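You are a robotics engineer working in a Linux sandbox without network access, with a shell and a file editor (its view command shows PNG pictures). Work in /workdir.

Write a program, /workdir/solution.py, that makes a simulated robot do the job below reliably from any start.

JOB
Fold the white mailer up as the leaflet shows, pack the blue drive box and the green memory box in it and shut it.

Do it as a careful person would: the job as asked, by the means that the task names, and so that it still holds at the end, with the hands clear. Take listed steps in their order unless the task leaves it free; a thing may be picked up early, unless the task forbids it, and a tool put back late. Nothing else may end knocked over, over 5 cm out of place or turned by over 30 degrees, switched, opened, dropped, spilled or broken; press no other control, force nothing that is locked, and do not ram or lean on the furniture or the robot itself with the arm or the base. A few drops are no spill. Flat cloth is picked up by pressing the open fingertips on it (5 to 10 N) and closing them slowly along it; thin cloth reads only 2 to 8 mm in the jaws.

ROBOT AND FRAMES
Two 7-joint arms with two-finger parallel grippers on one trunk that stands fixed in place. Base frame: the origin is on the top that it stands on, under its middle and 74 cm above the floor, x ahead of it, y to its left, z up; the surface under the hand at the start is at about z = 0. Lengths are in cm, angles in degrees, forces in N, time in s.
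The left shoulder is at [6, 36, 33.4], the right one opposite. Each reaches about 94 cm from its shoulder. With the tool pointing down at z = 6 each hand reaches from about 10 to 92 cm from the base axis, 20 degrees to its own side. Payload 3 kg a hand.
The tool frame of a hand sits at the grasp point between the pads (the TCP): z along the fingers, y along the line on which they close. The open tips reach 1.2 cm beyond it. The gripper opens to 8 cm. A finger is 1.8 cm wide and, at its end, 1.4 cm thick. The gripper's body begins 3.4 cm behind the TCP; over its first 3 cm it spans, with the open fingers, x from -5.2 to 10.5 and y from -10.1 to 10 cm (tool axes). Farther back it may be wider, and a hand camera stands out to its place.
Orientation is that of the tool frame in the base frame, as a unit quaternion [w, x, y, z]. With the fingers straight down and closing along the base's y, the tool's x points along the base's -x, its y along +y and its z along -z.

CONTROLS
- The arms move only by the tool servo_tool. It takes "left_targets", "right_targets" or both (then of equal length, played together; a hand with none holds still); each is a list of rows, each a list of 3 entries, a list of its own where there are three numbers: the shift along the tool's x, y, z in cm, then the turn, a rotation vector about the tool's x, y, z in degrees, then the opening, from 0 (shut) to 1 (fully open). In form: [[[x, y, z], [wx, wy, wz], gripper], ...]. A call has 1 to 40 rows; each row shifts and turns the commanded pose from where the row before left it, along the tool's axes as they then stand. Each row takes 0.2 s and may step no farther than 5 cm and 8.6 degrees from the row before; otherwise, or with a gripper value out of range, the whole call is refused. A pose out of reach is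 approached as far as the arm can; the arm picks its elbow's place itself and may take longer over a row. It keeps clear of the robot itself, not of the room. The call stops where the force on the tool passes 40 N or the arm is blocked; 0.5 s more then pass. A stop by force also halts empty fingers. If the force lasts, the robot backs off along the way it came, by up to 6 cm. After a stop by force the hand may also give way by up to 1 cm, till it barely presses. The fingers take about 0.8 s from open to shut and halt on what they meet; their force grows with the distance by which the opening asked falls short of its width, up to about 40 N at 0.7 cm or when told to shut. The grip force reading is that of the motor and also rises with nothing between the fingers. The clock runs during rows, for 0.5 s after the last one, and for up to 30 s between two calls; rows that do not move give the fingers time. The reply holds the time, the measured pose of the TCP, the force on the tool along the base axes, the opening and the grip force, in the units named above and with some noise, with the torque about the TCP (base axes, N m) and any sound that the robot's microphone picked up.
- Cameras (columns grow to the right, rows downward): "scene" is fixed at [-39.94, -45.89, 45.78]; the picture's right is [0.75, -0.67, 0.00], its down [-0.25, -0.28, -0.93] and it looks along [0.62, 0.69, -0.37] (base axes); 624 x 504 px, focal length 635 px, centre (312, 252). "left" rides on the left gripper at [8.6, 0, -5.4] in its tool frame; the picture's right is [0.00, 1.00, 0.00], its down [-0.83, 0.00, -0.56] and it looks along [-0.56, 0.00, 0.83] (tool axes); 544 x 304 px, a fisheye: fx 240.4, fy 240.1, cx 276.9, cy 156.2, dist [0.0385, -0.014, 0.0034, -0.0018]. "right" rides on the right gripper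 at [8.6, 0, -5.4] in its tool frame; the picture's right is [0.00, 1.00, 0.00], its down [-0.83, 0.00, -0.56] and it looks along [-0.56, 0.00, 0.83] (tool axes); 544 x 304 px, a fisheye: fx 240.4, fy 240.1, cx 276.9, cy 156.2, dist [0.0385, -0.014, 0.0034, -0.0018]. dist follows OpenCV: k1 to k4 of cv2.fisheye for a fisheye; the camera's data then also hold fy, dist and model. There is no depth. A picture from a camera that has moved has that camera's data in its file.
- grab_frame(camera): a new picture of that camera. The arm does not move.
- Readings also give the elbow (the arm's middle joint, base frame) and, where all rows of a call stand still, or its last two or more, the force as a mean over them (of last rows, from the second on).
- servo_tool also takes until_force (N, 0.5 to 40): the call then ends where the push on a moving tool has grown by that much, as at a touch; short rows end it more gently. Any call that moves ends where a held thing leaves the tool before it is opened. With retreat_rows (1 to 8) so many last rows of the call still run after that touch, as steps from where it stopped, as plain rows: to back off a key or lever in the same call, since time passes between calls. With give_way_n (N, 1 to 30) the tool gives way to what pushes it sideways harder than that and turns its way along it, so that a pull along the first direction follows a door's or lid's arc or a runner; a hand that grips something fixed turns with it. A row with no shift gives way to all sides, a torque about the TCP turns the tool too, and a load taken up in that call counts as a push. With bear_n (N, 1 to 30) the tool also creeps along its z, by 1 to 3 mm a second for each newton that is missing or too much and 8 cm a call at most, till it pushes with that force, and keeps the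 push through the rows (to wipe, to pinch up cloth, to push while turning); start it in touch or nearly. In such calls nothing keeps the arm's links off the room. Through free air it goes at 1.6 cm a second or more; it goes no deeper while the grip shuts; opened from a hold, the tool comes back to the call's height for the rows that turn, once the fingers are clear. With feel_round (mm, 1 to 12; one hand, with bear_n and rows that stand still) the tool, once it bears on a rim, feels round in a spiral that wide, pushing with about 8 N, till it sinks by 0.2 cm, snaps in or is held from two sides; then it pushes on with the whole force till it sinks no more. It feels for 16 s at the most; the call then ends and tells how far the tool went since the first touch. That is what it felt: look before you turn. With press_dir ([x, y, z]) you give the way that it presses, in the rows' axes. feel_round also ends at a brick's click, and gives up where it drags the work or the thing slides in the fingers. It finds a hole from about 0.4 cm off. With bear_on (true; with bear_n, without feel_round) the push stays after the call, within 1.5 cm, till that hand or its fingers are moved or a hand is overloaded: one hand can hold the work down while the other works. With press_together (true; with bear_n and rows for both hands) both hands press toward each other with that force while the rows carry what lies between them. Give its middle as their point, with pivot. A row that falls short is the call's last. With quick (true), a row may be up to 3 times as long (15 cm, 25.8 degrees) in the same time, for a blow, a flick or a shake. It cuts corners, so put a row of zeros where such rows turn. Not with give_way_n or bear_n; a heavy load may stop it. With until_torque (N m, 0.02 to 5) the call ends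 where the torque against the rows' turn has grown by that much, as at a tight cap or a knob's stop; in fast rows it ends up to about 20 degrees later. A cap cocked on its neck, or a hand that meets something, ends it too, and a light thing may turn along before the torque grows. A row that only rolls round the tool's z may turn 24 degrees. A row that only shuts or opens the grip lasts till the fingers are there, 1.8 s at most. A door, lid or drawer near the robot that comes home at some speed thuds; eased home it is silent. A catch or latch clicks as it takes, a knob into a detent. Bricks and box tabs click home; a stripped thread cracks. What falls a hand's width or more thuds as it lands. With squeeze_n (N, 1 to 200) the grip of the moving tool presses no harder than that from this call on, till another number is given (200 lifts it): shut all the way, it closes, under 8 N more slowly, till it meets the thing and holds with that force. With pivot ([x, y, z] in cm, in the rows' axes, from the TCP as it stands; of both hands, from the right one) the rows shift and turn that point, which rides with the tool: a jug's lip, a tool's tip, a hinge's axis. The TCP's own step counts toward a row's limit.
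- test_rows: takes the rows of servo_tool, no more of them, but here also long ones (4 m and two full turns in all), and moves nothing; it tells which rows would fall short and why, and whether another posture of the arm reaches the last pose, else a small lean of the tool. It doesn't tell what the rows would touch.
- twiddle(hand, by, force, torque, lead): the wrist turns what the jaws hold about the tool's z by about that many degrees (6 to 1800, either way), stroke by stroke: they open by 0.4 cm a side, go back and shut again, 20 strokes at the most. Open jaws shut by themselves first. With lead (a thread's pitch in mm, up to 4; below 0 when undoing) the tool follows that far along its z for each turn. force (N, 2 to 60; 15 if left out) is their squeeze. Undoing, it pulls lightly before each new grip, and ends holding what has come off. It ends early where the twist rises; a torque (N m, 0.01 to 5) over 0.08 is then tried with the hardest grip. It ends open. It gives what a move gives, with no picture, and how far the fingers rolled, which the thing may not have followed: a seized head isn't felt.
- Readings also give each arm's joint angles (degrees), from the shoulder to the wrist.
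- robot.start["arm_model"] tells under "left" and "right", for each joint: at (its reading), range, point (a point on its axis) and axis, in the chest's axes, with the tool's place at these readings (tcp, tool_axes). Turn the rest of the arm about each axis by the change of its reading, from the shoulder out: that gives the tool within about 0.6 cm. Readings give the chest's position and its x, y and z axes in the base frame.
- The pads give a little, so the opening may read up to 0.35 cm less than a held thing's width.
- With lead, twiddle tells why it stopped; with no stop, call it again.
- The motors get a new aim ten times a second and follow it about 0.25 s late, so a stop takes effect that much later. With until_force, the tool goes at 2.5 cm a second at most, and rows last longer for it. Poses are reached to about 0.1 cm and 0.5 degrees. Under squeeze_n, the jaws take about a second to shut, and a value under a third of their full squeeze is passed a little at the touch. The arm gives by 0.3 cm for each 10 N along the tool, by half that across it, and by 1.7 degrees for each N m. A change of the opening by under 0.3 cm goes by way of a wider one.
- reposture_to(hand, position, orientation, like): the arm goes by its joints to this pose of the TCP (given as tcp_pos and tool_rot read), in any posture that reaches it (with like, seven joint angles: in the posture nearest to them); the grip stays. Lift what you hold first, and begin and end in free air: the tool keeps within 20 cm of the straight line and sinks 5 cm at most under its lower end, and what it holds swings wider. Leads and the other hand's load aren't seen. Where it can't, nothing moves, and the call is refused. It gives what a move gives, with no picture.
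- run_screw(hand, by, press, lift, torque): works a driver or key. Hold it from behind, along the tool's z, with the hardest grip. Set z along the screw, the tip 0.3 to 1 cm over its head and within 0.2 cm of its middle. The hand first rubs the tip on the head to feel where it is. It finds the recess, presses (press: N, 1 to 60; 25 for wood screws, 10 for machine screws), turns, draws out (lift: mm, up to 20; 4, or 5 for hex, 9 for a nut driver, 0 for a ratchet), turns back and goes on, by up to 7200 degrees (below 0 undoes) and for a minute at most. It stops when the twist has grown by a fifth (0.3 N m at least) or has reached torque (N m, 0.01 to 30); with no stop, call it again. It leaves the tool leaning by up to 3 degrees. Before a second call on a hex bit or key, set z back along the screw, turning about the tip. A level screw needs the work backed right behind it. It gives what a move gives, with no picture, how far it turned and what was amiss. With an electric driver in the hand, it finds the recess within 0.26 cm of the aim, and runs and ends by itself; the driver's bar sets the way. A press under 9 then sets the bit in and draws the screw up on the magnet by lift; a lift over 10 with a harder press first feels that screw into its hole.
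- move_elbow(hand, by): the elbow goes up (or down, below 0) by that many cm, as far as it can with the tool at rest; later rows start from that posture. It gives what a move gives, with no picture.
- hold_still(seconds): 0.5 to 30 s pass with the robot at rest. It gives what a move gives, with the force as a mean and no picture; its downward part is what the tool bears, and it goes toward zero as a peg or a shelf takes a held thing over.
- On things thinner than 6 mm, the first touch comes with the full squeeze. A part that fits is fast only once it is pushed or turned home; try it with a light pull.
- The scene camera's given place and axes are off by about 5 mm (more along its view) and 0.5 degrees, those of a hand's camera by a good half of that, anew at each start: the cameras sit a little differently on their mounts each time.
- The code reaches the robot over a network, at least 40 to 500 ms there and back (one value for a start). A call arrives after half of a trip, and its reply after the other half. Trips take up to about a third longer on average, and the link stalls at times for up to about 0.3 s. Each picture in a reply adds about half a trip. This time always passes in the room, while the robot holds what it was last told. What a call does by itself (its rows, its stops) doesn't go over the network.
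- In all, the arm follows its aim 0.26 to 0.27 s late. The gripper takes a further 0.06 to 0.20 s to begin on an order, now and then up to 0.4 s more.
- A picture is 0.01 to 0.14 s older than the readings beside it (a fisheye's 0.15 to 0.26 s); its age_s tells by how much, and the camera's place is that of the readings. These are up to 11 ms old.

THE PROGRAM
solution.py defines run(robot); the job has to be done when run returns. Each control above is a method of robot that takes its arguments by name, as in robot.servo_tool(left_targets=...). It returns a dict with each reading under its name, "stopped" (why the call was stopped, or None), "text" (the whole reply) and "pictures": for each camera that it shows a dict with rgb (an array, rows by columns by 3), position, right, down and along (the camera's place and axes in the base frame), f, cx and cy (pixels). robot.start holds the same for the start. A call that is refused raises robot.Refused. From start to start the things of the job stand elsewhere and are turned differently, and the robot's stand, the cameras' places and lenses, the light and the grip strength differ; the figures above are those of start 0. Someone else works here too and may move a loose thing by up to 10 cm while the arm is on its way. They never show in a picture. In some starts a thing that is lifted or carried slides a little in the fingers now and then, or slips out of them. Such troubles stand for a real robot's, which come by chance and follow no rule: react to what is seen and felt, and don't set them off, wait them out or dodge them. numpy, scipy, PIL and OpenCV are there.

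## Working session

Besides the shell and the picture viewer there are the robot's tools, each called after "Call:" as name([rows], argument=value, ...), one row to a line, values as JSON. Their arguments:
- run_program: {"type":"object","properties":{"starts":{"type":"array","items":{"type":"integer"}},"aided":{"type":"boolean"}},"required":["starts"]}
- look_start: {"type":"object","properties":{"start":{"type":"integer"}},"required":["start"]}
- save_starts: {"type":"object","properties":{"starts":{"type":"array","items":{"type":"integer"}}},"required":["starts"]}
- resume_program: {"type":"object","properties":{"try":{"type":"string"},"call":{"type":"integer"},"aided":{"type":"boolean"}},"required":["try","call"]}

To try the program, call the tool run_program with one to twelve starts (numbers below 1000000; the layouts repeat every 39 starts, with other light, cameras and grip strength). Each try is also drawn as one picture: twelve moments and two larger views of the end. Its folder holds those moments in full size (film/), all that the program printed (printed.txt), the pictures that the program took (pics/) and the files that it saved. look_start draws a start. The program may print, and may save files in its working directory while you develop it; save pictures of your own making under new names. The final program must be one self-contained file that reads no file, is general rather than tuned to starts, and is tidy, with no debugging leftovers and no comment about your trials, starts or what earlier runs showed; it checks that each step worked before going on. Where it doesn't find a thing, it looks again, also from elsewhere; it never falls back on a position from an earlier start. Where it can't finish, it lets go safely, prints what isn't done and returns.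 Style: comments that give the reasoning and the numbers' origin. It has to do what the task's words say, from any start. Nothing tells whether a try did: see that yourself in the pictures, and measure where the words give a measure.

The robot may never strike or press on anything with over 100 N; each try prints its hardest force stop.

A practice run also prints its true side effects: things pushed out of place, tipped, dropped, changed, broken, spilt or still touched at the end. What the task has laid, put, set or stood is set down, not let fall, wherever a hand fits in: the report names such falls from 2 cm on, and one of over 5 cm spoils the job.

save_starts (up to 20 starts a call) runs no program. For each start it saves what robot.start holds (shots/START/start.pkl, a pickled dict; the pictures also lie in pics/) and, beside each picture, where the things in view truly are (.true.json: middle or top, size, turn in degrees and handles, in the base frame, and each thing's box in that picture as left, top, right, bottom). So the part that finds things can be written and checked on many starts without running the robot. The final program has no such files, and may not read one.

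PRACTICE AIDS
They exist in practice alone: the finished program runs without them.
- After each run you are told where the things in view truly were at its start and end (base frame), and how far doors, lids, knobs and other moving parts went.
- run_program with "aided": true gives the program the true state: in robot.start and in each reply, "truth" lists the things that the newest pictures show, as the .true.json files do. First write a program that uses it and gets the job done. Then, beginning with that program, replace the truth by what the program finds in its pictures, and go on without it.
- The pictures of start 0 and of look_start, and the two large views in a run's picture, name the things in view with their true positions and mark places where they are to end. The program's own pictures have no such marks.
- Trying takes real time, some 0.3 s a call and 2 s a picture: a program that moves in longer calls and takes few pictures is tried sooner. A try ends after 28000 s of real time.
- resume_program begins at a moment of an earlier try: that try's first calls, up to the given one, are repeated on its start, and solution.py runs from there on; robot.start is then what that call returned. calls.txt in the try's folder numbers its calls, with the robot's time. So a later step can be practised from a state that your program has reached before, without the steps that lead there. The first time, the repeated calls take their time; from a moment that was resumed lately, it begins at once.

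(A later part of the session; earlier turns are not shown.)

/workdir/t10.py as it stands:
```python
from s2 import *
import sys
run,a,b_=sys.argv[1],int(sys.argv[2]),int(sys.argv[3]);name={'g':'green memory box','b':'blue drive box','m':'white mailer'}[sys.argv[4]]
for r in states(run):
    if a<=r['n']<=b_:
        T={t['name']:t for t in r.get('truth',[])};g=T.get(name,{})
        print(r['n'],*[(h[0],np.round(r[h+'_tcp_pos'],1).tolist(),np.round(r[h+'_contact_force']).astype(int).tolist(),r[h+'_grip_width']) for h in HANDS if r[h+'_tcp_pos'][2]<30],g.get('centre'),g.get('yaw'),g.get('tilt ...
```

```bash
cd /workdir && cat src/j_job.py src/k_run.py
```

```text
# ---------------------------------------------------------------- the job

class Task(NamedTuple):
    """One way of making a fold."""
    side: int  # of the mailer, from which the working hand comes; 0 for either
    stroke: list
    hold: list = None


def spots(xs, ys, yaws):
    return [vec(*spot) for spot in product(xs, ys, yaws)]


# Both arms have to reach the mailer, and raised card has to clear the post, the arms' feet and
# the leaflet.  That leaves these spots (x, y, yaw), among which each step picks with the model.
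LID_AWAY = spots((8, 6), (0,), (-90,))
LID_ASIDE = spots((13, 11), (-7, -4), (-135,))
LID_NEAR = (spots((32, 30, 27), (-3, -10), (110, 100)) + spots((25,), (-10,), (110,))
            + spots((22, 21, 19), (-8, -6), (120, 130)))
FLAT_NEAR = LID_NEAR + spots((25, 22), (0, -4), (90, 105))
WALLS_UP = spots((21, 24, 27), (5, 8), (108, 95))
AHEAD = spots((21, 26), (0,), (65, 90, 115))
FOR_WING = {side: spots((21, 24), (-15 * side,), (90 - 30 * side, 90 - 15 * side))
            + spots((28,), (-10 * side,), (90 - 30 * side,)) for side in (1, -1)}
FOR_LID = [vec(x, y * side, 90 + yaw * side) for side in (1, -1) for x, y, yaw in (
    (24, -10, 15), (24, -5, 15), (20, -10, 30), (20, -5, 30), (20, 0, 20), (24, 0, 0))]


class Job(Mover):
    """The steps."""

    def __init__(self, rig):
        super().__init__(rig)
        self.zone = np.zeros(GRID.shape[:2], bool)  # the cells that the mailer needs

    def attempt(self, what, step, is_done, look, tries=5):
        """Repeat a step till it is done.  After a mishap the hands let go and look again."""
        upset = False
        for tries_left in range(tries, -1, -1):
            try:
                if upset:
                    self.back_off()
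                    look()
                upset = False
                if is_done():
                    return
                if tries_left:
                    step()
            except Mishap as mishap:
                print("%s: %s" % (what, mishap))
                upset = True
        raise Unfinished(what)

    def clear_zone(self, zone):
        for colour in sorted(self.boxes, key=lambda colour: self.boxes[colour].frame[0, 3]):
            self.attempt("setting the %s box aside" % colour,
                         lambda: self.set_aside(colour, zone | self.zone),
                         lambda: not np.any(zone & footprint(self.boxes[colour].points(), 0)),
                         lambda: self.search_box(colour), tries=8)

    def carry_out_clear(self, plan, frames):
        """Carry out a plan that takes the mailer through these frames, with no box in its way."""
        points = [self.mailer.at(frame).points() for frame in frames]
        for way in (plan.stroke or []) + (plan.hold or []):
            balls = hand_balls((plan.frame @ way.pose)[None], way.opening)[0]
            points.append(balls[balls[:, 2] - balls[:, 3] < 2, :3])
        self.clear_zone(footprint(np.concatenate(points), 2))
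        self.carry_out(plan)

    def plan_fold(self, frame, tasks, folds):
        """The best plan for the tasks with the mailer in this frame; `folds` are the angles that
        its creases go through."""
        states = [self.mailer.at(frame).folded(angles) for angles in ({}, *folds)]
        round_mailer = min(map(self.room_for, states)) + 0.5
        plans = []
        for task, hand in product(tasks, HANDS):
            pressed = [way.pose[:3, 3] for way in task.stroke + (task.hold or []) if way.force]
            room = min(round_mailer, self.table_round(frame, [(0, 0, 0)] + pressed))
            if room > 0.2 and SIDE[hand] * task.side * frame[1, 0] >= 0:
                plan = self.plan(frame, hand, task.stroke, task.hold, states)
                plans.append(plan._replace(rating=min(plan.rating, room)))
        return best_of(plans)

    def make_room(self, rate, choice_of_spots):
        """Bring the mailer to where the arms have room; rate(frame) tells how much they have."""
        def distance(spot):
            return norm(way_to(self.mailer.frame, spot) / (1, 1, 4))

        def move():
            plan, frames = self.plan_move(spot)
            self.carry_out_clear(plan, frames)
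            self.mailer = self.mailer.at(frames[-1])
            self.look()

        def is_there():
            return distance(spot) < 0.6 or rate(self.mailer.frame) > min(rating - 0.6, 1.5)

        # With its lid down, there is nothing to carry it by.
        if self.mailer.angles["lid"] < 25 and rate(self.mailer.frame) < 1.5:
            rating, spot = best_of((rate(on_table(*spot)), spot)
                                   for spot in sorted(choice_of_spots, key=distance))[:2]
            if rating < 0:
                raise Mishap("there is no room for it anywhere")
            self.attempt("moving the mailer", move, is_there, self.look, tries=10)

    def fold(self, what, tasks, folds, choice_of_spots, is_done, failures=()):
        """Repeat a fold till is_done(angles) holds for the angles that are seen.  tasks(angles)
        gives ways to make it, the last of `folds` is what should stay of it, and `failures` are
        states so unlike that one that they have to be looked for on their own."""
        def plan_at(frame):
            return self.plan_fold(frame, tasks(self.mailer.angles), folds)

        def step():
            self.make_room(lambda frame: plan_at(frame).rating, choice_of_spots)
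            self.carry_out_clear(plan_at(self.mailer.frame), [self.mailer.frame])
            self.mailer = self.mailer.folded(folds[-1])
            look()

        def look():
            unsure = folds[-1] if len(folds[-1]) < 3 else ()  # more creases would hide each other
            self.look([folds[-1], *failures] if failures else [{}], unsure)

        self.attempt(what, step, lambda: is_done(self.mailer.angles), look)

    def ear(self, wall, side, pitches, choice_of_spots):
        name, end = (wall + " ear", side), 1 if wall == "back" else -1

        def tasks(angles):
            point = vec(-6 * side, 7.7 * end, CARD)
            return [Task(side, fold_ear(side, end, angles[name], pitch),
                         bear_down(point, attitude(-side, 0, 6, pitch))) for pitch in pitches]

        self.fold("folding a %s ear" % wall, tasks, [{name: 82}], choice_of_spots,
                  lambda angles: angles[name] > 70)

    def wall(self, name, side, pitches, choice_of_spots):
        def tasks(angles):
            return [Task(0, fold_wall(side, 1 if name == "back" else -1, angles[name], *pitches))]

        self.fold("folding the %s wall" % name, tasks, [{name: a} for a in (6, 20, 93, 45)],
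                  choice_of_spots, lambda angles: angles[name] > 36)

    def side(self, side):
        outer, top, inner = strip = [(name, side) for name in ("outer", "top", "inner")]
        walls = {"back": 83.8, "front": 83.8}  # they spring out till their ears jam in the side
        choice_of_spots = LID_NEAR if side == 1 else WALLS_UP
        clicks = self.rig.clicks

        def lifts(angles):
            hold = bear_down(vec(-16.5, 0, CARD), attitude(-1, 0, 8, 8))
            return [Task(side, lift_side(side), hold if side == 1 else hold_front(1, angles["front"]))]

        def rolls(angles):
            hold = hold_walls(-1, angles["back"], angles["front"])
            return [Task(side, roll_side(side, angles[outer], angles[top]),
                         hold if side == 1 else hold_front(1, angles["front"]))]

        self.fold("lifting a side", lifts, [{outer: 64}, {outer: 27}], choice_of_spots,
                  lambda angles: angles[outer] > 7)
        lifted = self.mailer.angles
        sprung_back = lifted | dict(zip(strip, (52, 48, 52)))
        self.fold("rolling a side over", rolls, [walls, dict.fromkeys(strip, 90) | walls], choice_of_spots,
                  lambda angles: angles[outer] > 75 and self.rig.clicks >= clicks + 2, [lifted, sprung_back])

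    def fold_up(self):
        lid_away = self.mailer.frame[0, 1] > 0
        way = [LID_AWAY[0], LID_ASIDE[0]] if lid_away else [LID_NEAR[0]]
        frames = frames_along(self.mailer.frame, way + [(22, -8, 120), (26, -10, 105), WALLS_UP[0]])
        self.zone = footprint(np.concatenate([self.mailer.at(frame).points() for frame in frames]), 2)
        # A box near a shoulder takes a tilted hand, for which there is room while the card is flat.
        self.clear_zone(self.zone | footprint(COLUMN_BALLS, 20))
        for side in (1, -1):
            self.ear("back", side, *(((-18, -10), LID_AWAY) if lid_away else ((14,), FLAT_NEAR)))
        # The hand that bends the back wall sweeps over the right front ear, so that ear waits.
        if lid_away:  # only with its lid raised is the blank short enough to be turned round
            self.wall("back", -1, (-45, 12), LID_ASIDE)
            self.ear("front", -1, (-3, -12), LID_NEAR)
        else:  # while the lid can slide under the post, the front ear is sure to be over the table
            self.ear("front", -1, (-3, -12), FLAT_NEAR)
            self.wall("back", 1, (-25, 35), LID_NEAR)
        self.ear("front", 1, (-3, -12), LID_NEAR)
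        self.wall("front", 1, (45, -12), LID_NEAR)
        for side in (1, -1):
            self.side(side)

    def give_way(self, box):
        """Take the mailer away from a box that has fallen behind it."""
        def rate(frame):
            mailer = self.mailer.at(frame)
            room = min(self.room_for(mailer), self.table_round(frame, [(0, 0, 0)]) - 5)
            return min(10 * room, norm(mailer.points() - box.frame[:3, 3]).min()) - abs(frame[1, 3]) / 4

        frames = [shift(12 * cos(a), 12 * sin(a), 0) @ self.mailer.frame for a in range(-90, 91, 15)]
        plan, frames = self.plan_move(spot_of(max(frames, key=rate)))
        self.carry_out(plan)
        self.mailer = self.mailer.at(frames[-1])

    def pack(self, colour):
        def plans(frame):
            mailer = self.mailer.at(frame)
            for taking in self.pick_plans(self.boxes[colour].frame, self.bystanders(colour, mailer), (0,)):
                for stroke in pack(colour):
                    putting = self.plan(frame, taking.hand, stroke, None, [mailer])
                    if putting.rating > 1 and self.room_for(mailer) > 1:
                        yield from islice(self.transfer_plans(colour, taking, putting, mailer), 14)

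        def rate(frame):
            return best_of(plans(frame), 1.5).rating

        def step():
            try:
                fetch()
            except NoRoom:
                self.give_way(self.boxes[colour])
                look()

        def fetch():
            if self.is_on_edge(colour):
                return self.draw_out(colour)
            mailer, plan = self.mailer, best_of(plans(self.mailer.frame), 1.5)
            if plan.rating > 0.8:
                self.transfer(colour, plan)
                return look(was_laid=True)
            if any(rate(on_table(*spot)) > 1.5 for spot in AHEAD):
                self.make_room(rate, AHEAD)
            if self.mailer is mailer:  # no other spot for it helps, so the box has to move
                points = mailer.points(), self.boxes[colour].points()
                self.set_aside(colour, footprint(points[0], 6) | footprint(points[1], 2))

        def look(was_laid=False):
            views = self.look(skipped_box=colour)
            seen = [point for view in views for point in print_inside(view, self.mailer, colour)]
            if colour in self.boxes and not seen:
                self.search_box(colour)
            elif self.boxes.pop(colour, None) and not was_laid:  # it has slipped and fallen in
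                stroke = centre_box(colour, *np.mean(seen, 0)[:2])
                self.carry_out(best_of(self.plan(self.mailer.frame, hand, stroke) for hand in HANDS))
                self.look()

        self.attempt("packing the %s box" % colour, step, lambda: colour not in self.boxes, look, tries=10)

    def wing(self, side):
        def tasks(angles):
            hold = take_front(-3.4 * side, attitude(-side, 0, 3), angles["front"])
            return [Task(side, fold_wing(side, lean), hold) for lean in (17, 12)]

        name = "wing", side
        self.fold("folding a wing", tasks, [{name: 90}], FOR_WING[side], lambda angles: angles[name] > 80)

    def tuck(self):
        def tasks(angles):
            lid = self.mailer.at(np.eye(4)).poses["lid"]
            return [Task(side, fold_tuck(side, lean, lid), hold_side(-side))
                    for lean in (3, 12) for side in (1, -1)]

        self.fold("folding the tuck flap", tasks, [{"tuck": 25}], FOR_LID,
                  lambda angles: angles["tuck"] > 15)

    def shut(self):
        def tasks(angles):
            tuck = self.mailer.at(np.eye(4)).poses["tuck"]
            is_open = angles["lid"] < 20 and angles["tuck"] < 50
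            return [Task(side, square_tuck(side, lean, tuck) * int(is_open) + shut_lid(side, lean),
                         hold_side(-side)) for lean in (3, 12) for side in (1, -1)]

        def is_shut(angles):
            """Its outline tells the lid's slope to 6 degrees; in doubt it is pressed once more."""
            slopes.append(180 - angles["back"] - angles["lid"])
            return (slopes[-1] < 4 or max(slopes[-2:]) < 8) and angles["tuck"] > 60 and not self.in_stroke

        slopes = []
        failures = [self.mailer.angles] + [{"back": 89, "lid": angle, "tuck": 60} for angle in (5, 30, 55)]
        folds = [{"lid": 50}, {"lid": 96, "tuck": 84}]
        self.fold("shutting the lid", tasks, folds, FOR_LID, is_shut, failures)

    def find_things(self):
        for hand in HANDS:
            self.rig.nudge(hand, (0, 0, 10), 4)
        self.attempt("finding the things", self.get_acquainted, lambda: self.free is not None, lambda: None)

    def pack_both(self):
        for colour in ("green", "blue"):
            self.pack(colour)

    def close_up(self):
        for side in (-1, 1):
            self.wing(side)
        self.tuck()
        self.shut()

    def stand_back(self):
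        self.back_off()
        for hand in HANDS:
            self.retire(hand)


def run(robot):
    job = Job(Rig(robot))
    steps = [("find the things", job.find_things), ("fold the mailer", job.fold_up),
             ("pack the two boxes", job.pack_both), ("shut the mailer", job.close_up)]
    try:
        while steps:
            steps[0][1]()
            print("Done:", steps.pop(0)[0])
    except Exception as failure:  # whatever it is, the hands still let go and draw back
        print("Gave up on %s.  Not done: %s." % (failure, ", ".join(name for name, _ in steps)))
    try:
        job.stand_back()
    except Mishap as mishap:
        print("The hands could not draw fully back:", mishap)
```

Call:
run_program(starts=[1141,1142,1143,1144,1145,1146,1147,1148,1149,1150,1151,1152], aided=false)

```text
start 1141: the program ran to its end; ended at 982 s after 338 calls; force stops 0; side effects: none; picture: runs/146_start1141/film.png
truly, at the start (base frame, cm): white mailer middle [21.1, -2.2, 0.2], turned 90.0 degrees; blue drive box middle [30.6, -29.8, 0.8], turned -65.0 degrees; white mailer inside top [20.7, -2.2, 0.3], turned 90.0 degrees; green memory box middle [29.6, 29.7, 0.8], turned 146.0 degrees; white mailer right front ear middle [29.3, 8.7, 0.2], turned to -0.0 degrees (shut 90.0, open 0.0); white mailer left front ear middle [29.3, -13.0, 0.2], turned to -0.0 degrees (shut 90.0, open 0.0)
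truly, at the end (base frame, cm): white mailer left wall top middle [23.6, -17.1, 6.1], turned to 85.5 degrees (shut 90.0, open 0.0); white mailer left lid wing middle [24.0, -16.4, 3.9], turned to 91.9 degrees (shut 90.0, open 0.0); white mailer left outer wall middle [23.4, -17.4, 3.1], turned to 89.5 degrees (shut 90.0, open 0.0); white mailer left inner wall middle [23.8, -16.8, 3.2], turned to 93.8 degrees (shut 90.0, open 0.0)
truly, parts that move: white mailer right front ear turns from 90 (shut) to 0 (open) degrees: -0 at the start, -0 to 142.3 on the way, 89.4 at the end; white mailer left front ear turns from 90 (shut) to 0 (open) degrees: -0 at the start, -0 to 143.5 on the way, 89.4 at the end; white mailer left inner wall turns from 90 (shut) to 0 (open) degrees: 0 at the start, 0 to 112.3 on the way, 93.8 at the end; white mailer right inner wall turns from 90 (shut) to 0 (open) degrees: 0 at the start, 0 to 110.2 on the way, 90.3 at the end; white mailer right wall top turns from 90 (shut) to 0 (open) degrees: 0 at the start, 0 to 95.8 on the way, 89 at the end; white mailer right outer wall turns from 90 (shut) to 0 (open) degrees: -0 at the start, -0 to 90.4 on the way, 89.5 at the end; white mailer right back ear turns from 90 (shut) to 0 (open) degrees: 0 at the start, 0 to 141.8 on the way, 89.5 at the end; white mailer right lid wing turns from 90 (shut) to 0 (open) degrees: 0 at the start, 0 to 161.4 on the way, 92.3 at the end
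Done: find the things
Done: fold the mailer
Done: pack the two boxes
Done: shut the mailer

start 1142: the program ran to its end; ended at 1092 s after 358 calls; force stops 0; side effects: none; picture: runs/146_start1142/film.png
truly, at the start (base frame, cm): white mailer middle [24.7, -1.2, 0.2], turned 86.0 degrees; blue drive box middle [24.8, -34.0, 0.8], turned 127.0 degrees; white mailer inside top [24.3, -1.2, 0.3], turned 86.0 degrees; green memory box middle [7.3, 20.3, 0.8], turned -56.0 degrees; white mailer right front ear middle [33.7, 9.0, 0.2], turned to -0.0 degrees (shut 90.0, open 0.0); white mailer left front ear middle [32.0, -12.7, 0.2], turned to -0.0 degrees (shut 90.0, open 0.0); white mailer front wall middle [33.0, -1.9, 0.2], turned to 0.0 degrees (shut 90.0, open 0.0); white mailer left inner wall middle [23.3, -19.5, 0.2], turned to 0.0 degrees (shut 90.0, open 0.0)
truly, at the end (base frame, cm): white mailer middle [27.7, -9.6, 0.2], turned 61.0 degrees; white mailer left wall top middle [23.6, -17.0, 6.1], turned to 84.3 degrees (shut 90.0, open 0.0); white mailer left outer wall middle [23.4, -17.3, 3.1], turned to 89.5 degrees (shut 90.0, open 0.0); white mailer left lid wing middle [24.0, -16.2, 3.8], turned to 91.7 degrees (shut 90.0, open 0.0); white mailer left inner wall middle [23.7, -16.6, 3.2], turned to 95.0 degrees (shut 90.0, open 0.0)
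truly, parts that move: white mailer right front ear turns from 90 (shut) to 0 (open) degrees: -0 at the start, -0 to 143.2 on the way, 89.5 at the end; white mailer left front ear turns from 90 (shut) to 0 (open) degrees: -0 at the start, -0 to 144.4 on the way, 89.4 at the end; white mailer front wall turns from 90 (shut) to 0 (open) degrees: 0 at the start, 0 to 87.5 on the way, 83.7 at the end; white mailer left inner wall turns from 90 (shut) to 0 (open) degrees: 0 at the start, 0 to 110.1 on the way, 95 at the end; white mailer right inner wall turns from 90 (shut) to 0 (open) degrees: 0 at the start, 0 to 111.2 on the way, 91.1 at the end; white mailer right wall top turns from 90 (shut) to 0 (open) degrees: 0 at the start, 0 to 97.9 on the way, 88.2 at the end; white mailer right back ear turns from 90 (shut) to 0 (open) degrees: 0 at the start, 0 to 141.5 on the way, 89.5 at the end; white mailer right outer wall turns from 90 (shut) to 0 (open) degrees: -0 at the start, -0 to 90.4 on the way, 89.5 at the end
Done: find the things
Done: fold the mailer
packing the blue box: the box is not in the jaws
Done: pack the two boxes
Done: shut the mailer

start 1143: the program ran to its end; ended at 949 s after 329 calls; force stops 0; side effects: none; picture: runs/146_start1143/film.png
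truly, at the start (base frame, cm): white mailer middle [20.7, -6.6, 0.2], turned 72.0 degrees; blue drive box middle [27.0, -35.5, 0.8], turned -1.0 degrees; white mailer inside top [20.4, -6.5, 0.3], turned 72.0 degrees; green memory box middle [10.0, 19.1, 0.8], turned 103.0 degrees; white mailer left front ear middle [25.1, -19.5, 0.2], turned to -0.0 degrees (shut 90.0, open 0.0); white mailer right front ear middle [31.9, 1.1, 0.2], turned to -0.0 degrees (shut 90.0, open 0.0); white mailer front wall middle [28.6, -9.2, 0.2], turned to 0.0 degrees (shut 90.0, open 0.0); white mailer left inner wall middle [15.0, -24.0, 0.2], turned to 0.0 degrees (shut 90.0, open 0.0); white mailer left wall top middle [16.0, -20.9, 0.2], turned to 0.0 degrees (shut 90.0, open 0.0); white mailer left outer wall middle [17.0, -17.8, 0.2], turned to -0.0 degrees (shut 90.0, open 0.0)
truly, at the end (base frame, cm): white mailer left wall top middle [23.7, -17.1, 6.1], turned to 85.1 degrees (shut 90.0, open 0.0); white mailer left outer wall middle [23.5, -17.4, 3.1], turned to 89.5 degrees (shut 90.0, open 0.0); white mailer left lid wing middle [24.2, -16.3, 3.8], turned to 92.8 degrees (shut 90.0, open 0.0); white mailer left inner wall middle [23.9, -16.8, 3.2], turned to 94.1 degrees (shut 90.0, open 0.0)
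truly, parts that move: white mailer left front ear turns from 90 (shut) to 0 (open) degrees: -0 at the start, -0 to 142.4 on the way, 89.4 at the end; white mailer right front ear turns from 90 (shut) to 0 (open) degrees: -0 at the start, -0 to 143.7 on the way, 89.4 at the end; white mailer front wall turns from 90 (shut) to 0 (open) degrees: 0 at the start, -0.2 to 86.5 on the way, 83.9 at the end; white mailer left inner wall turns from 90 (shut) to 0 (open) degrees: 0 at the start, 0 to 109.8 on the way, 94.1 at the end; white mailer left wall top turns from 90 (shut) to 0 (open) degrees: 0 at the start, -0.6 to 89.9 on the way, 85.1 at the end; white mailer left outer wall turns from 90 (shut) to 0 (open) degrees: -0 at the start, -0 to 90.3 on the way, 89.5 at the end; white mailer right inner wall turns from 90 (shut) to 0 (open) degrees: 0 at the start, 0 to 109.6 on the way, 90.4 at the end; white mailer right wall top turns from 90 (shut) to 0 (open) degrees: 0 at the start, 0 to 98.3 on the way, 88.9 at the end
Done: find the things
Done: fold the mailer
Done: pack the two boxes
Done: shut the mailer

start 1144: the program ran to its end; ended at 1063 s after 350 calls; force stops 0; side effects: none; picture: runs/146_start1144/film.png
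truly, at the start (base frame, cm): white mailer middle [18.6, 12.8, 0.2], turned 102.0 degrees; blue drive box middle [16.1, -20.2, 0.8], turned 18.0 degrees; white mailer inside top [18.3, 12.7, 0.3], turned 102.0 degrees; green memory box middle [20.3, 54.6, 0.8], turned -77.0 degrees; white mailer left front ear middle [28.9, 3.8, 0.2], turned to -0.0 degrees (shut 90.0, open 0.0); white mailer front wall middle [26.8, 14.5, 0.2], turned to 0.0 degrees (shut 90.0, open 0.0); white mailer left wall top middle [21.7, -2.0, 0.2], turned to 0.0 degrees (shut 90.0, open 0.0); white mailer left inner wall middle [22.4, -5.1, 0.2], turned to 0.0 degrees (shut 90.0, open 0.0); white mailer left outer wall middle [21.0, 1.3, 0.2], turned to -0.0 degrees (shut 90.0, open 0.0)
truly, at the end (base frame, cm): white mailer middle [28.1, -9.6, 0.2], turned 61.0 degrees; white mailer left wall top middle [24.0, -17.1, 6.1], turned to 85.5 degrees (shut 90.0, open 0.0); white mailer left front ear middle [27.0, -18.6, 3.2], turned to 89.4 degrees (shut 90.0, open 0.0); white mailer left outer wall middle [23.9, -17.3, 3.1], turned to 89.5 degrees (shut 90.0, open 0.0); white mailer left lid wing middle [24.4, -16.3, 3.7], turned to 90.4 degrees (shut 90.0, open 0.0); white mailer left inner wall middle [24.2, -16.7, 3.2], turned to 93.8 degrees (shut 90.0, open 0.0)
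truly, parts that move: white mailer left front ear turns from 90 (shut) to 0 (open) degrees: -0 at the start, -0 to 144.3 on the way, 89.4 at the end; white mailer front wall turns from 90 (shut) to 0 (open) degrees: 0 at the start, -0.4 to 87.2 on the way, 84 at the end; white mailer left wall top turns from 90 (shut) to 0 (open) degrees: 0 at the start, -0.7 to 90.7 on the way, 85.5 at the end; white mailer left inner wall turns from 90 (shut) to 0 (open) degrees: 0 at the start, 0 to 111 on the way, 93.8 at the end; white mailer left outer wall turns from 90 (shut) to 0 (open) degrees: -0 at the start, -0.1 to 90.3 on the way, 89.5 at the end; white mailer right front ear turns from 90 (shut) to 0 (open) degrees: -0 at the start, -0 to 142 on the way, 89.4 at the end; white mailer right inner wall turns from 90 (shut) to 0 (open) degrees: 0 at the start, 0 to 105.4 on the way, 89.7 at the end; white mailer right wall top turns from 90 (shut) to 0 (open) degrees: 0 at the start, 0 to 98.1 on the way, 89.6 at the end
Done: find the things
setting the blue box aside: the box is not in the jaws
Done: fold the mailer
Done: pack the two boxes
Done: shut the mailer

start 1145: the program ran to its end; ended at 1066 s after 344 calls; force stops 1, the hardest at 40 N; side effects: none; picture: runs/146_start1145/film.png
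truly, at the start (base frame, cm): white mailer middle [30.0, -16.2, 0.2], turned 73.0 degrees; blue drive box middle [25.2, -45.6, 0.8], turned 20.0 degrees; white mailer inside top [29.6, -16.1, 0.3], turned 73.0 degrees; green memory box middle [18.8, 12.4, 0.8], turned 157.0 degrees; white mailer right front ear middle [41.1, -8.3, 0.2], turned to -0.0 degrees (shut 90.0, open 0.0); white mailer front wall middle [37.9, -18.7, 0.2], turned to 0.0 degrees (shut 90.0, open 0.0); white mailer right wall top middle [34.5, -1.9, 0.2], turned to 0.0 degrees (shut 90.0, open 0.0); white mailer right outer wall middle [33.5, -5.0, 0.2], turned to -0.0 degrees (shut 90.0, open 0.0); white mailer right inner wall middle [35.5, 1.2, 0.2], turned to 0.0 degrees (shut 90.0, open 0.0); white mailer left front ear middle [34.5, -29.1, 0.2], turned to -0.0 degrees (shut 90.0, open 0.0); white mailer right back ear middle [25.4, -3.4, 0.2], turned to 0.0 degrees (shut 90.0, open 0.0); white mailer back wall middle [22.0, -13.7, 0.2], turned to -0.0 degrees (shut 90.0, open 0.0); white mailer left outer wall middle [26.4, -27.5, 0.2], turned to -0.0 degrees (shut 90.0, open 0.0)
truly, at the end (base frame, cm): white mailer left wall top middle [23.4, -17.0, 6.1], turned to 86.1 degrees (shut 90.0, open 0.0); white mailer left lid wing middle [23.8, -16.3, 3.9], turned to 90.0 degrees (shut 90.0, open 0.0); white mailer left outer wall middle [23.2, -17.3, 3.1], turned to 89.5 degrees (shut 90.0, open 0.0); white mailer left inner wall middle [23.6, -16.7, 3.2], turned to 93.1 degrees (shut 90.0, open 0.0)
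truly, parts that move: white mailer right front ear turns from 90 (shut) to 0 (open) degrees: -0 at the start, -0 to 141.8 on the way, 89.4 at the end; white mailer front wall turns from 90 (shut) to 0 (open) degrees: 0 at the start, -0.1 to 88.3 on the way, 83.9 at the end; white mailer right wall top turns from 90 (shut) to 0 (open) degrees: 0 at the start, 0 to 98 on the way, 89.8 at the end; white mailer right outer wall turns from 90 (shut) to 0 (open) degrees: -0 at the start, -0 to 90.4 on the way, 89.5 at the end; white mailer right inner wall turns from 90 (shut) to 0 (open) degrees: 0 at the start, 0 to 107 on the way, 89.5 at the end; white mailer left front ear turns from 90 (shut) to 0 (open) degrees: -0 at the start, -0 to 143.7 on the way, 89.4 at the end; white mailer right back ear turns from 90 (shut) to 0 (open) degrees: 0 at the start, 0 to 144.3 on the way, 89.5 at the end; white mailer back wall turns from 90 (shut) to 0 (open) degrees: -0 at the start, -0.1 to 91.4 on the way, 91.3 at the end
Done: find the things
setting the blue box aside: the box is not in the jaws
Done: fold the mailer
Done: pack the two boxes
Done: shut the mailer

start 1146: the program ran to its end; ended at 892 s after 323 calls; force stops 0; side effects: none; picture: runs/146_start1146/film.png
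truly, at the start (base frame, cm): white mailer middle [21.4, -5.7, 0.2], turned 71.0 degrees; blue drive box middle [27.0, -27.7, 0.8], turned 28.0 degrees; white mailer inside top [21.0, -5.6, 0.3], turned 71.0 degrees; green memory box middle [20.3, 21.6, 0.8], turned -174.0 degrees; white mailer right front ear middle [32.7, 1.9, 0.2], turned to -0.0 degrees (shut 90.0, open 0.0); white mailer left front ear middle [25.6, -18.7, 0.2], turned to -0.0 degrees (shut 90.0, open 0.0); white mailer right inner wall middle [27.3, 11.6, 0.2], turned to 0.0 degrees (shut 90.0, open 0.0); white mailer right wall top middle [26.3, 8.5, 0.2], turned to 0.0 degrees (shut 90.0, open 0.0)
truly, at the end (base frame, cm): white mailer left wall top middle [23.6, -17.2, 6.1], turned to 85.5 degrees (shut 90.0, open 0.0); white mailer left outer wall middle [23.4, -17.5, 3.1], turned to 89.5 degrees (shut 90.0, open 0.0); white mailer left lid wing middle [24.0, -16.4, 3.8], turned to 92.8 degrees (shut 90.0, open 0.0); white mailer left inner wall middle [23.8, -16.9, 3.2], turned to 93.8 degrees (shut 90.0, open 0.0)
truly, parts that move: white mailer right front ear turns from 90 (shut) to 0 (open) degrees: -0 at the start, -0 to 142.7 on the way, 89.4 at the end; white mailer left front ear turns from 90 (shut) to 0 (open) degrees: -0 at the start, -0 to 143.1 on the way, 89.4 at the end; white mailer right inner wall turns from 90 (shut) to 0 (open) degrees: 0 at the start, 0 to 108.3 on the way, 89.9 at the end; white mailer right wall top turns from 90 (shut) to 0 (open) degrees: 0 at the start, 0 to 98.2 on the way, 89.4 at the end; white mailer left inner wall turns from 90 (shut) to 0 (open) degrees: 0 at the start, 0 to 111.4 on the way, 93.8 at the end; white mailer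 right back ear turns from 90 (shut) to 0 (open) degrees: 0 at the start, 0 to 141.5 on the way, 89.5 at the end; white mailer right outer wall turns from 90 (shut) to 0 (open) degrees: -0 at the start, -0 to 90.4 on the way, 89.5 at the end; white mailer right lid wing turns from 90 (shut) to 0 (open) degrees: 0 at the start, 0 to 163.2 on the way, 93.8 at the end
Done: find the things
Done: fold the mailer
Done: pack the two boxes
Done: shut the mailer

start 1147: the program ran to its end; ended at 1196 s after 366 calls; force stops 1, the hardest at 40 N; side effects: none; picture: runs/146_start1147/film.png
truly, at the start (base frame, cm): white mailer middle [24.2, 13.2, 0.2], turned 97.0 degrees; blue drive box middle [2.8, -14.7, 0.8], turned 14.0 degrees; white mailer inside top [23.8, 13.1, 0.3], turned 97.0 degrees; green memory box middle [25.7, 47.5, 0.8], turned 68.0 degrees; white mailer left front ear middle [33.6, 3.3, 0.2], turned to -0.0 degrees (shut 90.0, open 0.0); white mailer front wall middle [32.5, 14.1, 0.2], turned to 0.0 degrees (shut 90.0, open 0.0); white mailer right front ear middle [31.1, 24.9, 0.2], turned to -0.0 degrees (shut 90.0, open 0.0); white mailer left outer wall middle [25.6, 1.4, 0.2], turned to -0.0 degrees (shut 90.0, open 0.0); white mailer left wall top middle [26.0, -1.8, 0.2], turned to 0.0 degrees (shut 90.0, open 0.0); white mailer left inner wall middle [26.4, -5.0, 0.2], turned to 0.0 degrees (shut 90.0, open 0.0); white mailer right outer wall middle [22.8, 24.9, 0.2], turned to -0.0 degrees (shut 90.0, open 0.0)
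truly, at the end (base frame, cm): white mailer middle [27.8, -9.5, 0.2], turned 61.0 degrees; white mailer left wall top middle [23.7, -16.9, 6.1], turned to 85.4 degrees (shut 90.0, open 0.0); white mailer left front ear middle [26.6, -18.5, 3.2], turned to 89.4 degrees (shut 90.0, open 0.0); white mailer left outer wall middle [23.5, -17.2, 3.1], turned to 89.5 degrees (shut 90.0, open 0.0); white mailer left lid wing middle [24.0, -16.1, 3.8], turned to 90.4 degrees (shut 90.0, open 0.0); white mailer left inner wall middle [23.8, -16.6, 3.2], turned to 93.9 degrees (shut 90.0, open 0.0)
truly, parts that move: white mailer left front ear turns from 90 (shut) to 0 (open) degrees: -0 at the start, -0 to 143.3 on the way, 89.4 at the end; white mailer front wall turns from 90 (shut) to 0 (open) degrees: 0 at the start, -0.4 to 86.7 on the way, 84 at the end; white mailer right front ear turns from 90 (shut) to 0 (open) degrees: -0 at the start, -0 to 142.7 on the way, 89.4 at the end; white mailer left outer wall turns from 90 (shut) to 0 (open) degrees: -0 at the start, -0.1 to 90.4 on the way, 89.5 at the end; white mailer left wall top turns from 90 (shut) to 0 (open) degrees: 0 at the start, -0.6 to 90.5 on the way, 85.4 at the end; white mailer left inner wall turns from 90 (shut) to 0 (open) degrees: 0 at the start, 0 to 110.4 on the way, 93.9 at the end; white mailer right outer wall turns from 90 (shut) to 0 (open) degrees: -0 at the start, -0 to 90.4 on the way, 89.5 at the end; white mailer right inner wall turns from 90 (shut) to 0 (open) degrees: 0 at the start, 0 to 106.7 on the way, 89.7 at the end
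Done: find the things
setting the green box aside: the box is not in the jaws
Done: fold the mailer
packing the green box: the box is not in the jaws
Done: pack the two boxes
Done: shut the mailer

start 1148: the program ran to its end; ended at 1067 s after 354 calls; force stops 1, the hardest at 40 N; side effects: none; picture: runs/146_start1148/film.png
truly, at the start (base frame, cm): white mailer middle [21.9, -21.2, 0.2], turned 51.0 degrees; blue drive box middle [22.5, -57.5, 0.8], turned -62.0 degrees; white mailer inside top [21.6, -21.0, 0.3], turned 51.0 degrees; green memory box middle [9.3, 19.6, 0.8], turned 156.0 degrees; white mailer right inner wall middle [33.4, -6.9, 0.2], turned to 0.0 degrees (shut 90.0, open 0.0); white mailer right front ear middle [35.1, -17.9, 0.2], turned to -0.0 degrees (shut 90.0, open 0.0); white mailer right wall top middle [31.4, -9.4, 0.2], turned to 0.0 degrees (shut 90.0, open 0.0); white mailer right outer wall middle [29.3, -12.0, 0.2], turned to -0.0 degrees (shut 90.0, open 0.0); white mailer right back ear middle [22.3, -7.6, 0.2], turned to 0.0 degrees (shut 90.0, open 0.0); white mailer front wall middle [28.4, -26.4, 0.2], turned to 0.0 degrees (shut 90.0, open 0.0)
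truly, at the end (base frame, cm): white mailer left wall top middle [23.5, -17.2, 6.1], turned to 86.5 degrees (shut 90.0, open 0.0); white mailer left outer wall middle [23.3, -17.5, 3.1], turned to 89.5 degrees (shut 90.0, open 0.0); white mailer left lid wing middle [23.5, -16.2, 3.9], turned to 90.0 degrees (shut 90.0, open 0.0); white mailer left inner wall middle [23.7, -16.9, 3.2], turned to 92.8 degrees (shut 90.0, open 0.0)
truly, parts that move: white mailer right inner wall turns from 90 (shut) to 0 (open) degrees: 0 at the start, 0 to 104.3 on the way, 89.4 at the end; white mailer right front ear turns from 90 (shut) to 0 (open) degrees: -0 at the start, -0 to 145 on the way, 89.4 at the end; white mailer right wall top turns from 90 (shut) to 0 (open) degrees: 0 at the start, 0 to 98.1 on the way, 89.9 at the end; white mailer right outer wall turns from 90 (shut) to 0 (open) degrees: -0 at the start, -0 to 90.4 on the way, 89.5 at the end; white mailer right back ear turns from 90 (shut) to 0 (open) degrees: 0 at the start, 0 to 143.1 on the way, 89.4 at the end; white mailer front wall turns from 90 (shut) to 0 (open) degrees: 0 at the start, -0.1 to 87.7 on the way, 84 at the end; white mailer left front ear turns from 90 (shut) to 0 (open) degrees: -0 at the start, -0 to 144.3 on the way, 89.4 at the end; white mailer left outer wall turns from 90 (shut) to 0 (open) degrees: -0 at the start, -0 to 90.2 on the way, 89.5 at the end
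Done: find the things
Done: fold the mailer
Done: pack the two boxes
Done: shut the mailer

start 1149: the program ran to its end; ended at 974 s after 358 calls; force stops 1, the hardest at 40 N; side effects: none; picture: runs/146_start1149/film.png
truly, at the start (base frame, cm): white mailer middle [12.8, -19.1, 0.2], turned -69.0 degrees; blue drive box middle [31.0, 14.7, 0.8], turned 85.0 degrees; white mailer inside top [13.1, -18.9, 0.3], turned -69.0 degrees; green memory box middle [14.3, -59.2, 0.8], turned -149.0 degrees; mailer leaflet middle [52.4, -18.2, 13.3], turned -92.0 degrees; white mailer tuck flap middle [35.6, -10.5, 0.2], turned to -0.0 degrees (shut 90.0, open 0.0); white mailer lid middle [28.2, -13.3, 0.2], turned to -0.0 degrees (shut 90.0, open 0.0); white mailer left lid wing middle [24.8, -4.0, 0.2], turned to 0.0 degrees (shut 90.0, open 0.0); white mailer right lid wing middle [31.8, -22.5, 0.2], turned to 0.0 degrees (shut 90.0, open 0.0)
truly, at the end (base frame, cm): white mailer left wall top middle [26.3, -18.4, 6.1], turned to 87.0 degrees (shut 90.0, open 0.0); white mailer left outer wall middle [26.3, -18.7, 3.1], turned to 89.5 degrees (shut 90.0, open 0.0); white mailer left lid wing middle [26.0, -17.6, 3.8], turned to 89.1 degrees (shut 90.0, open 0.0); white mailer left inner wall middle [26.2, -18.0, 3.2], turned to 92.3 degrees (shut 90.0, open 0.0); mailer leaflet middle [52.4, -18.2, 13.3], turned -92.0 degrees
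truly, parts that move: white mailer tuck flap turns from 90 (shut) to 0 (open) degrees: -0 at the start, -0 to 101.6 on the way, 89.5 at the end; white mailer lid turns from 90 (shut) to 0 (open) degrees: -0 at the start, -2.3 to 89.7 on the way, 89.7 at the end; white mailer left lid wing turns from 90 (shut) to 0 (open) degrees: 0 at the start, -1.2 to 154.9 on the way, 89.1 at the end; white mailer right lid wing turns from 90 (shut) to 0 (open) degrees: 0 at the start, 0 to 161.7 on the way, 92.6 at the end; white mailer right inner wall turns from 90 (shut) to 0 (open) degrees: 0 at the start, 0 to 107.3 on the way, 90.7 at the end; white mailer right wall top turns from 90 (shut) to 0 (open) degrees: 0 at the start, -0.2 to 98 on the way, 88.6 at the end; white mailer right back ear turns from 90 (shut) to 0 (open) degrees: 0 at the start, 0 to 142.4 on the way, 89.4 at the end; white mailer right outer wall turns from 90 (shut) to 0 (open) degrees: -0 at the start, -0.1 to 90.4 on the way, 89.5 at the end
Done: find the things
Done: fold the mailer
Done: pack the two boxes
Done: shut the mailer

start 1150: the program ran to its end; ended at 875 s after 341 calls; force stops 0; side effects: none; picture: runs/146_start1150/film.png
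truly, at the start (base frame, cm): white mailer middle [12.7, -8.5, 0.2], turned -89.0 degrees; blue drive box middle [36.0, 21.8, 0.8], turned 101.0 degrees; white mailer inside top [13.1, -8.5, 0.3], turned -89.0 degrees; green memory box middle [34.1, -28.1, 0.8], turned -175.0 degrees; mailer leaflet middle [55.8, 12.7, 13.3], turned -85.0 degrees; mug middle [63.0, -45.0, 4.8], turned -50.0 degrees; insulating tape middle [66.0, -31.0, 1.0], turned -90.0 degrees; white mailer tuck flap middle [37.0, -8.0, 0.2], turned to -0.0 degrees (shut 90.0, open 0.0); white mailer left lid wing middle [29.1, 1.7, 0.2], turned to 0.0 degrees (shut 90.0, open 0.0); white mailer lid middle [29.2, -8.1, 0.2], turned to -0.0 degrees (shut 90.0, open 0.0)
truly, at the end (base frame, cm): white mailer left wall top middle [26.1, -18.0, 6.1], turned to 89.4 degrees (shut 90.0, open 0.0); white mailer left outer wall middle [26.2, -18.3, 3.1], turned to 89.5 degrees (shut 90.0, open 0.0); white mailer left lid wing middle [26.0, -17.2, 3.9], turned to 89.2 degrees (shut 90.0, open 0.0); white mailer left inner wall middle [26.0, -17.6, 3.2], turned to 89.9 degrees (shut 90.0, open 0.0)
truly, parts that move: white mailer tuck flap turns from 90 (shut) to 0 (open) degrees: -0 at the start, -0 to 102.1 on the way, 90.7 at the end; white mailer left lid wing turns from 90 (shut) to 0 (open) degrees: 0 at the start, 0 to 155.6 on the way, 89.2 at the end; white mailer lid turns from 90 (shut) to 0 (open) degrees: -0 at the start, -1.9 to 88.2 on the way, 88.2 at the end; white mailer right inner wall turns from 90 (shut) to 0 (open) degrees: 0 at the start, 0 to 108.8 on the way, 90.3 at the end; white mailer right lid wing turns from 90 (shut) to 0 (open) degrees: 0 at the start, 0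 to 158.4 on the way, 90.9 at the end; white mailer left inner wall turns from 90 (shut) to 0 (open) degrees: 0 at the start, 0 to 109.6 on the way, 89.9 at the end; white mailer left wall top turns from 90 (shut) to 0 (open) degrees: 0 at the start, -0.7 to 90.6 on the way, 89.4 at the end; white mailer left back ear turns from 90 (shut) to 0 (open) degrees: 0 at the start, 0 to 145 on the way, 89.5 at the end
Done: find the things
Done: fold the mailer
Done: pack the two boxes
Done: shut the mailer

start 1151: the program ran to its end; ended at 1122 s after 446 calls; force stops 0; side effects: none; picture: runs/146_start1151/film.png
truly, at the start (base frame, cm): white mailer middle [14.5, -14.8, 0.2], turned -116.0 degrees; blue drive box middle [3.8, 15.9, 0.8], turned 11.0 degrees; white mailer inside top [14.9, -15.0, 0.3], turned -116.0 degrees; green memory box middle [25.4, -46.3, 0.8], turned 103.0 degrees; mailer leaflet middle [55.9, -6.2, 13.3], turned -77.0 degrees; white mailer left lid wing middle [33.7, -13.3, 0.2], turned to 0.0 degrees (shut 90.0, open 0.0); white mailer tuck flap middle [36.3, -25.6, 0.2], turned to -0.0 degrees (shut 90.0, open 0.0); white mailer left back ear middle [26.7, -8.7, 0.2], turned to 0.0 degrees (shut 90.0, open 0.0); white mailer lid middle [29.3, -22.2, 0.2], turned to -0.0 degrees (shut 90.0, open 0.0)
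truly, at the end (base frame, cm): white mailer left wall top middle [26.0, -18.1, 6.1], turned to 90.4 degrees (shut 90.0, open 0.0); white mailer left outer wall middle [26.1, -18.4, 3.1], turned to 89.5 degrees (shut 90.0, open 0.0); white mailer left lid wing middle [25.8, -17.3, 3.8], turned to 90.5 degrees (shut 90.0, open 0.0); white mailer left inner wall middle [26.0, -17.7, 3.2], turned to 88.9 degrees (shut 90.0, open 0.0)
truly, parts that move: white mailer left lid wing turns from 90 (shut) to 0 (open) degrees: 0 at the start, 0 to 157.4 on the way, 90.5 at the end; white mailer tuck flap turns from 90 (shut) to 0 (open) degrees: -0 at the start, -0 to 102 on the way, 89 at the end; white mailer left back ear turns from 90 (shut) to 0 (open) degrees: 0 at the start, 0 to 144.2 on the way, 89.5 at the end; white mailer lid turns from 90 (shut) to 0 (open) degrees: -0 at the start, -2.4 to 90.3 on the way, 90.3 at the end; white mailer right lid wing turns from 90 (shut) to 0 (open) degrees: 0 at the start, 0 to 160 on the way, 91.8 at the end; white mailer right back ear turns from 90 (shut) to 0 (open) degrees: 0 at the start, 0 to 144.1 on the way, 89.5 at the end; white mailer left inner wall turns from 90 (shut) to 0 (open) degrees: 0 at the start, 0 to 110.1 on the way, 88.9 at the end; white mailer left wall top turns from 90 (shut) to 0 (open) degrees: 0 at the start, -0.7 to 90.9 on the way, 90.4 at the end
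Done: find the things
Done: fold the mailer
packing the green box: the box is not in the jaws
Done: pack the two boxes
Done: shut the mailer

start 1152: the program ran to its end; ended at 1084 s after 370 calls; force stops 0; side effects: none; picture: runs/146_start1152/film.png
truly, at the start (base frame, cm): white mailer middle [25.3, 1.3, 0.2], turned 67.0 degrees; blue drive box middle [27.8, -34.3, 0.8], turned 80.0 degrees; white mailer inside top [24.9, 1.5, 0.3], turned 67.0 degrees; green memory box middle [19.4, 27.6, 0.8], turned -57.0 degrees; white mailer right inner wall middle [32.3, 18.2, 0.2], turned to 0.0 degrees (shut 90.0, open 0.0); white mailer right front ear middle [37.0, 8.2, 0.2], turned to -0.0 degrees (shut 90.0, open 0.0); white mailer right wall top middle [31.1, 15.2, 0.2], turned to 0.0 degrees (shut 90.0, open 0.0); white mailer right outer wall middle [29.8, 12.2, 0.2], turned to -0.0 degrees (shut 90.0, open 0.0); white mailer right back ear middle [21.9, 14.5, 0.2], turned to 0.0 degrees (shut 90.0, open 0.0); white mailer front wall middle [32.9, -1.9, 0.2], turned to 0.0 degrees (shut 90.0, open 0.0); white mailer left front ear middle [28.7, -11.9, 0.2], turned to -0.0 degrees (shut 90.0, open 0.0)
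truly, at the end (base frame, cm): white mailer left wall top middle [23.4, -17.4, 6.1], turned to 85.0 degrees (shut 90.0, open 0.0); white mailer left front ear middle [26.3, -19.0, 3.2], turned to 89.4 degrees (shut 90.0, open 0.0); white mailer left outer wall middle [23.3, -17.7, 3.1], turned to 89.5 degrees (shut 90.0, open 0.0); white mailer left lid wing middle [23.3, -16.4, 3.8], turned to 89.0 degrees (shut 90.0, open 0.0); white mailer left inner wall middle [23.6, -17.1, 3.2], turned to 94.2 degrees (shut 90.0, open 0.0)
truly, parts that move: white mailer right inner wall turns from 90 (shut) to 0 (open) degrees: 0 at the start, 0 to 109.6 on the way, 90 at the end; white mailer right front ear turns from 90 (shut) to 0 (open) degrees: -0 at the start, -0 to 142.4 on the way, 89.4 at the end; white mailer right wall top turns from 90 (shut) to 0 (open) degrees: 0 at the start, 0 to 98.1 on the way, 89.7 at the end; white mailer right outer wall turns from 90 (shut) to 0 (open) degrees: -0 at the start, -0 to 90.5 on the way, 89.5 at the end; white mailer right back ear turns from 90 (shut) to 0 (open) degrees: 0 at the start, 0 to 142.5 on the way, 89.4 at the end; white mailer front wall turns from 90 (shut) to 0 (open) degrees: 0 at the start, -0.2 to 88.1 on the way, 84 at the end; white mailer left front ear turns from 90 (shut) to 0 (open) degrees: -0 at the start, -0 to 142.6 on the way, 89.4 at the end; white mailer right lid wing turns from 90 (shut) to 0 (open) degrees: 0 at the start, 0 to 151.3 on the way, 88.5 at the end
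Done: find the things
Done: fold the mailer
packing the green box: the box is not in the jaws
Done: pack the two boxes
Done: shut the mailer
```

```bash
cd /workdir && python3 t10.py 145_start1134 232 246 g | cut -c1-260
```

```text
232 ('l', [41.8, 41.3, 26.2], [0, -1, 0], 3.2) ('r', [30.1, -3.3, 11.8], [0, -1, 0], 7.93) [22.6, -54.2, 0.8] -149.0 0 
233 ('r', [30.1, -3.3, 11.8], [0, 0, 0], 7.93) [22.6, -54.2, 0.8] -149.0 0 
234 ('r', [26.2, 8.5, 27.7], [1, 0, 0], 7.93) [22.6, -54.2, 0.8] -149.0 0 
236 ('r', [26.2, 8.5, 27.7], [0, 0, 0], 7.93) [22.6, -54.2, 0.8] -149.0 0 
237 ('r', [37.4, -24.3, 26.2], [0, 0, 0], 7.93) [22.6, -54.2, 0.8] -149.0 0 
238 ('r', [24.3, -53.2, 9.5], [0, 0, 0], 7.93) [22.6, -54.2, 0.8] -149.0 0 
240 ('r', [24.8, -53.0, 2.9], [-3, 6, 18], 7.65) [29.8, -53.5, 0.8] -146.0 0 stopped in row 10
241 ('r', [24.6, -53.2, 3.0], [1, 0, 0], 7.82) [29.7, -53.7, 0.8] -147.0 0 
242 ('r', [24.5, -53.2, 4.8], [0, 0, 1], 7.82) [29.7, -53.7, 0.8] -147.0 0 
243 ('r', [26.6, -51.9, 9.4], [0, 0, 0], 7.82) [29.7, -53.7, 0.8] -147.0 0 
244 ('r', [27.5, -33.1, 17.5], [0, -1, 0], 7.82) [29.7, -53.7, 0.8] -147.0 0 
245 ('r', [26.0, 8.6, 27.7], [0, 0, 0], 7.82) [29.7, -53.7, 0.8] -147.0 0 
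```

```bash
cd /workdir && cp solution.py good2.py && rm -f good2_candidate.py && cp -r src src_146 && ls runs/146_start1141 runs/146_start1141/film && ls runs/146_start1141/pics | tail -8 && ls runs/146_start1141/pics | wc -l
```

```text
runs/146_start1141:
calls.txt
film
film.png
pics
printed.txt
solution.py

runs/146_start1141/film:
00_0s.png
01_36s.png
02_103s.png
03_136s.png
04_177s.png
05_222s.png
06_313s.png
07_396s.png
08_495s.png
09_620s.png
10_863s.png
11_982s.png
354_left.json
354_left.png
367_right.json
367_right.png
383_left.json
383_left.png
385_left.json
385_left.png
86
```

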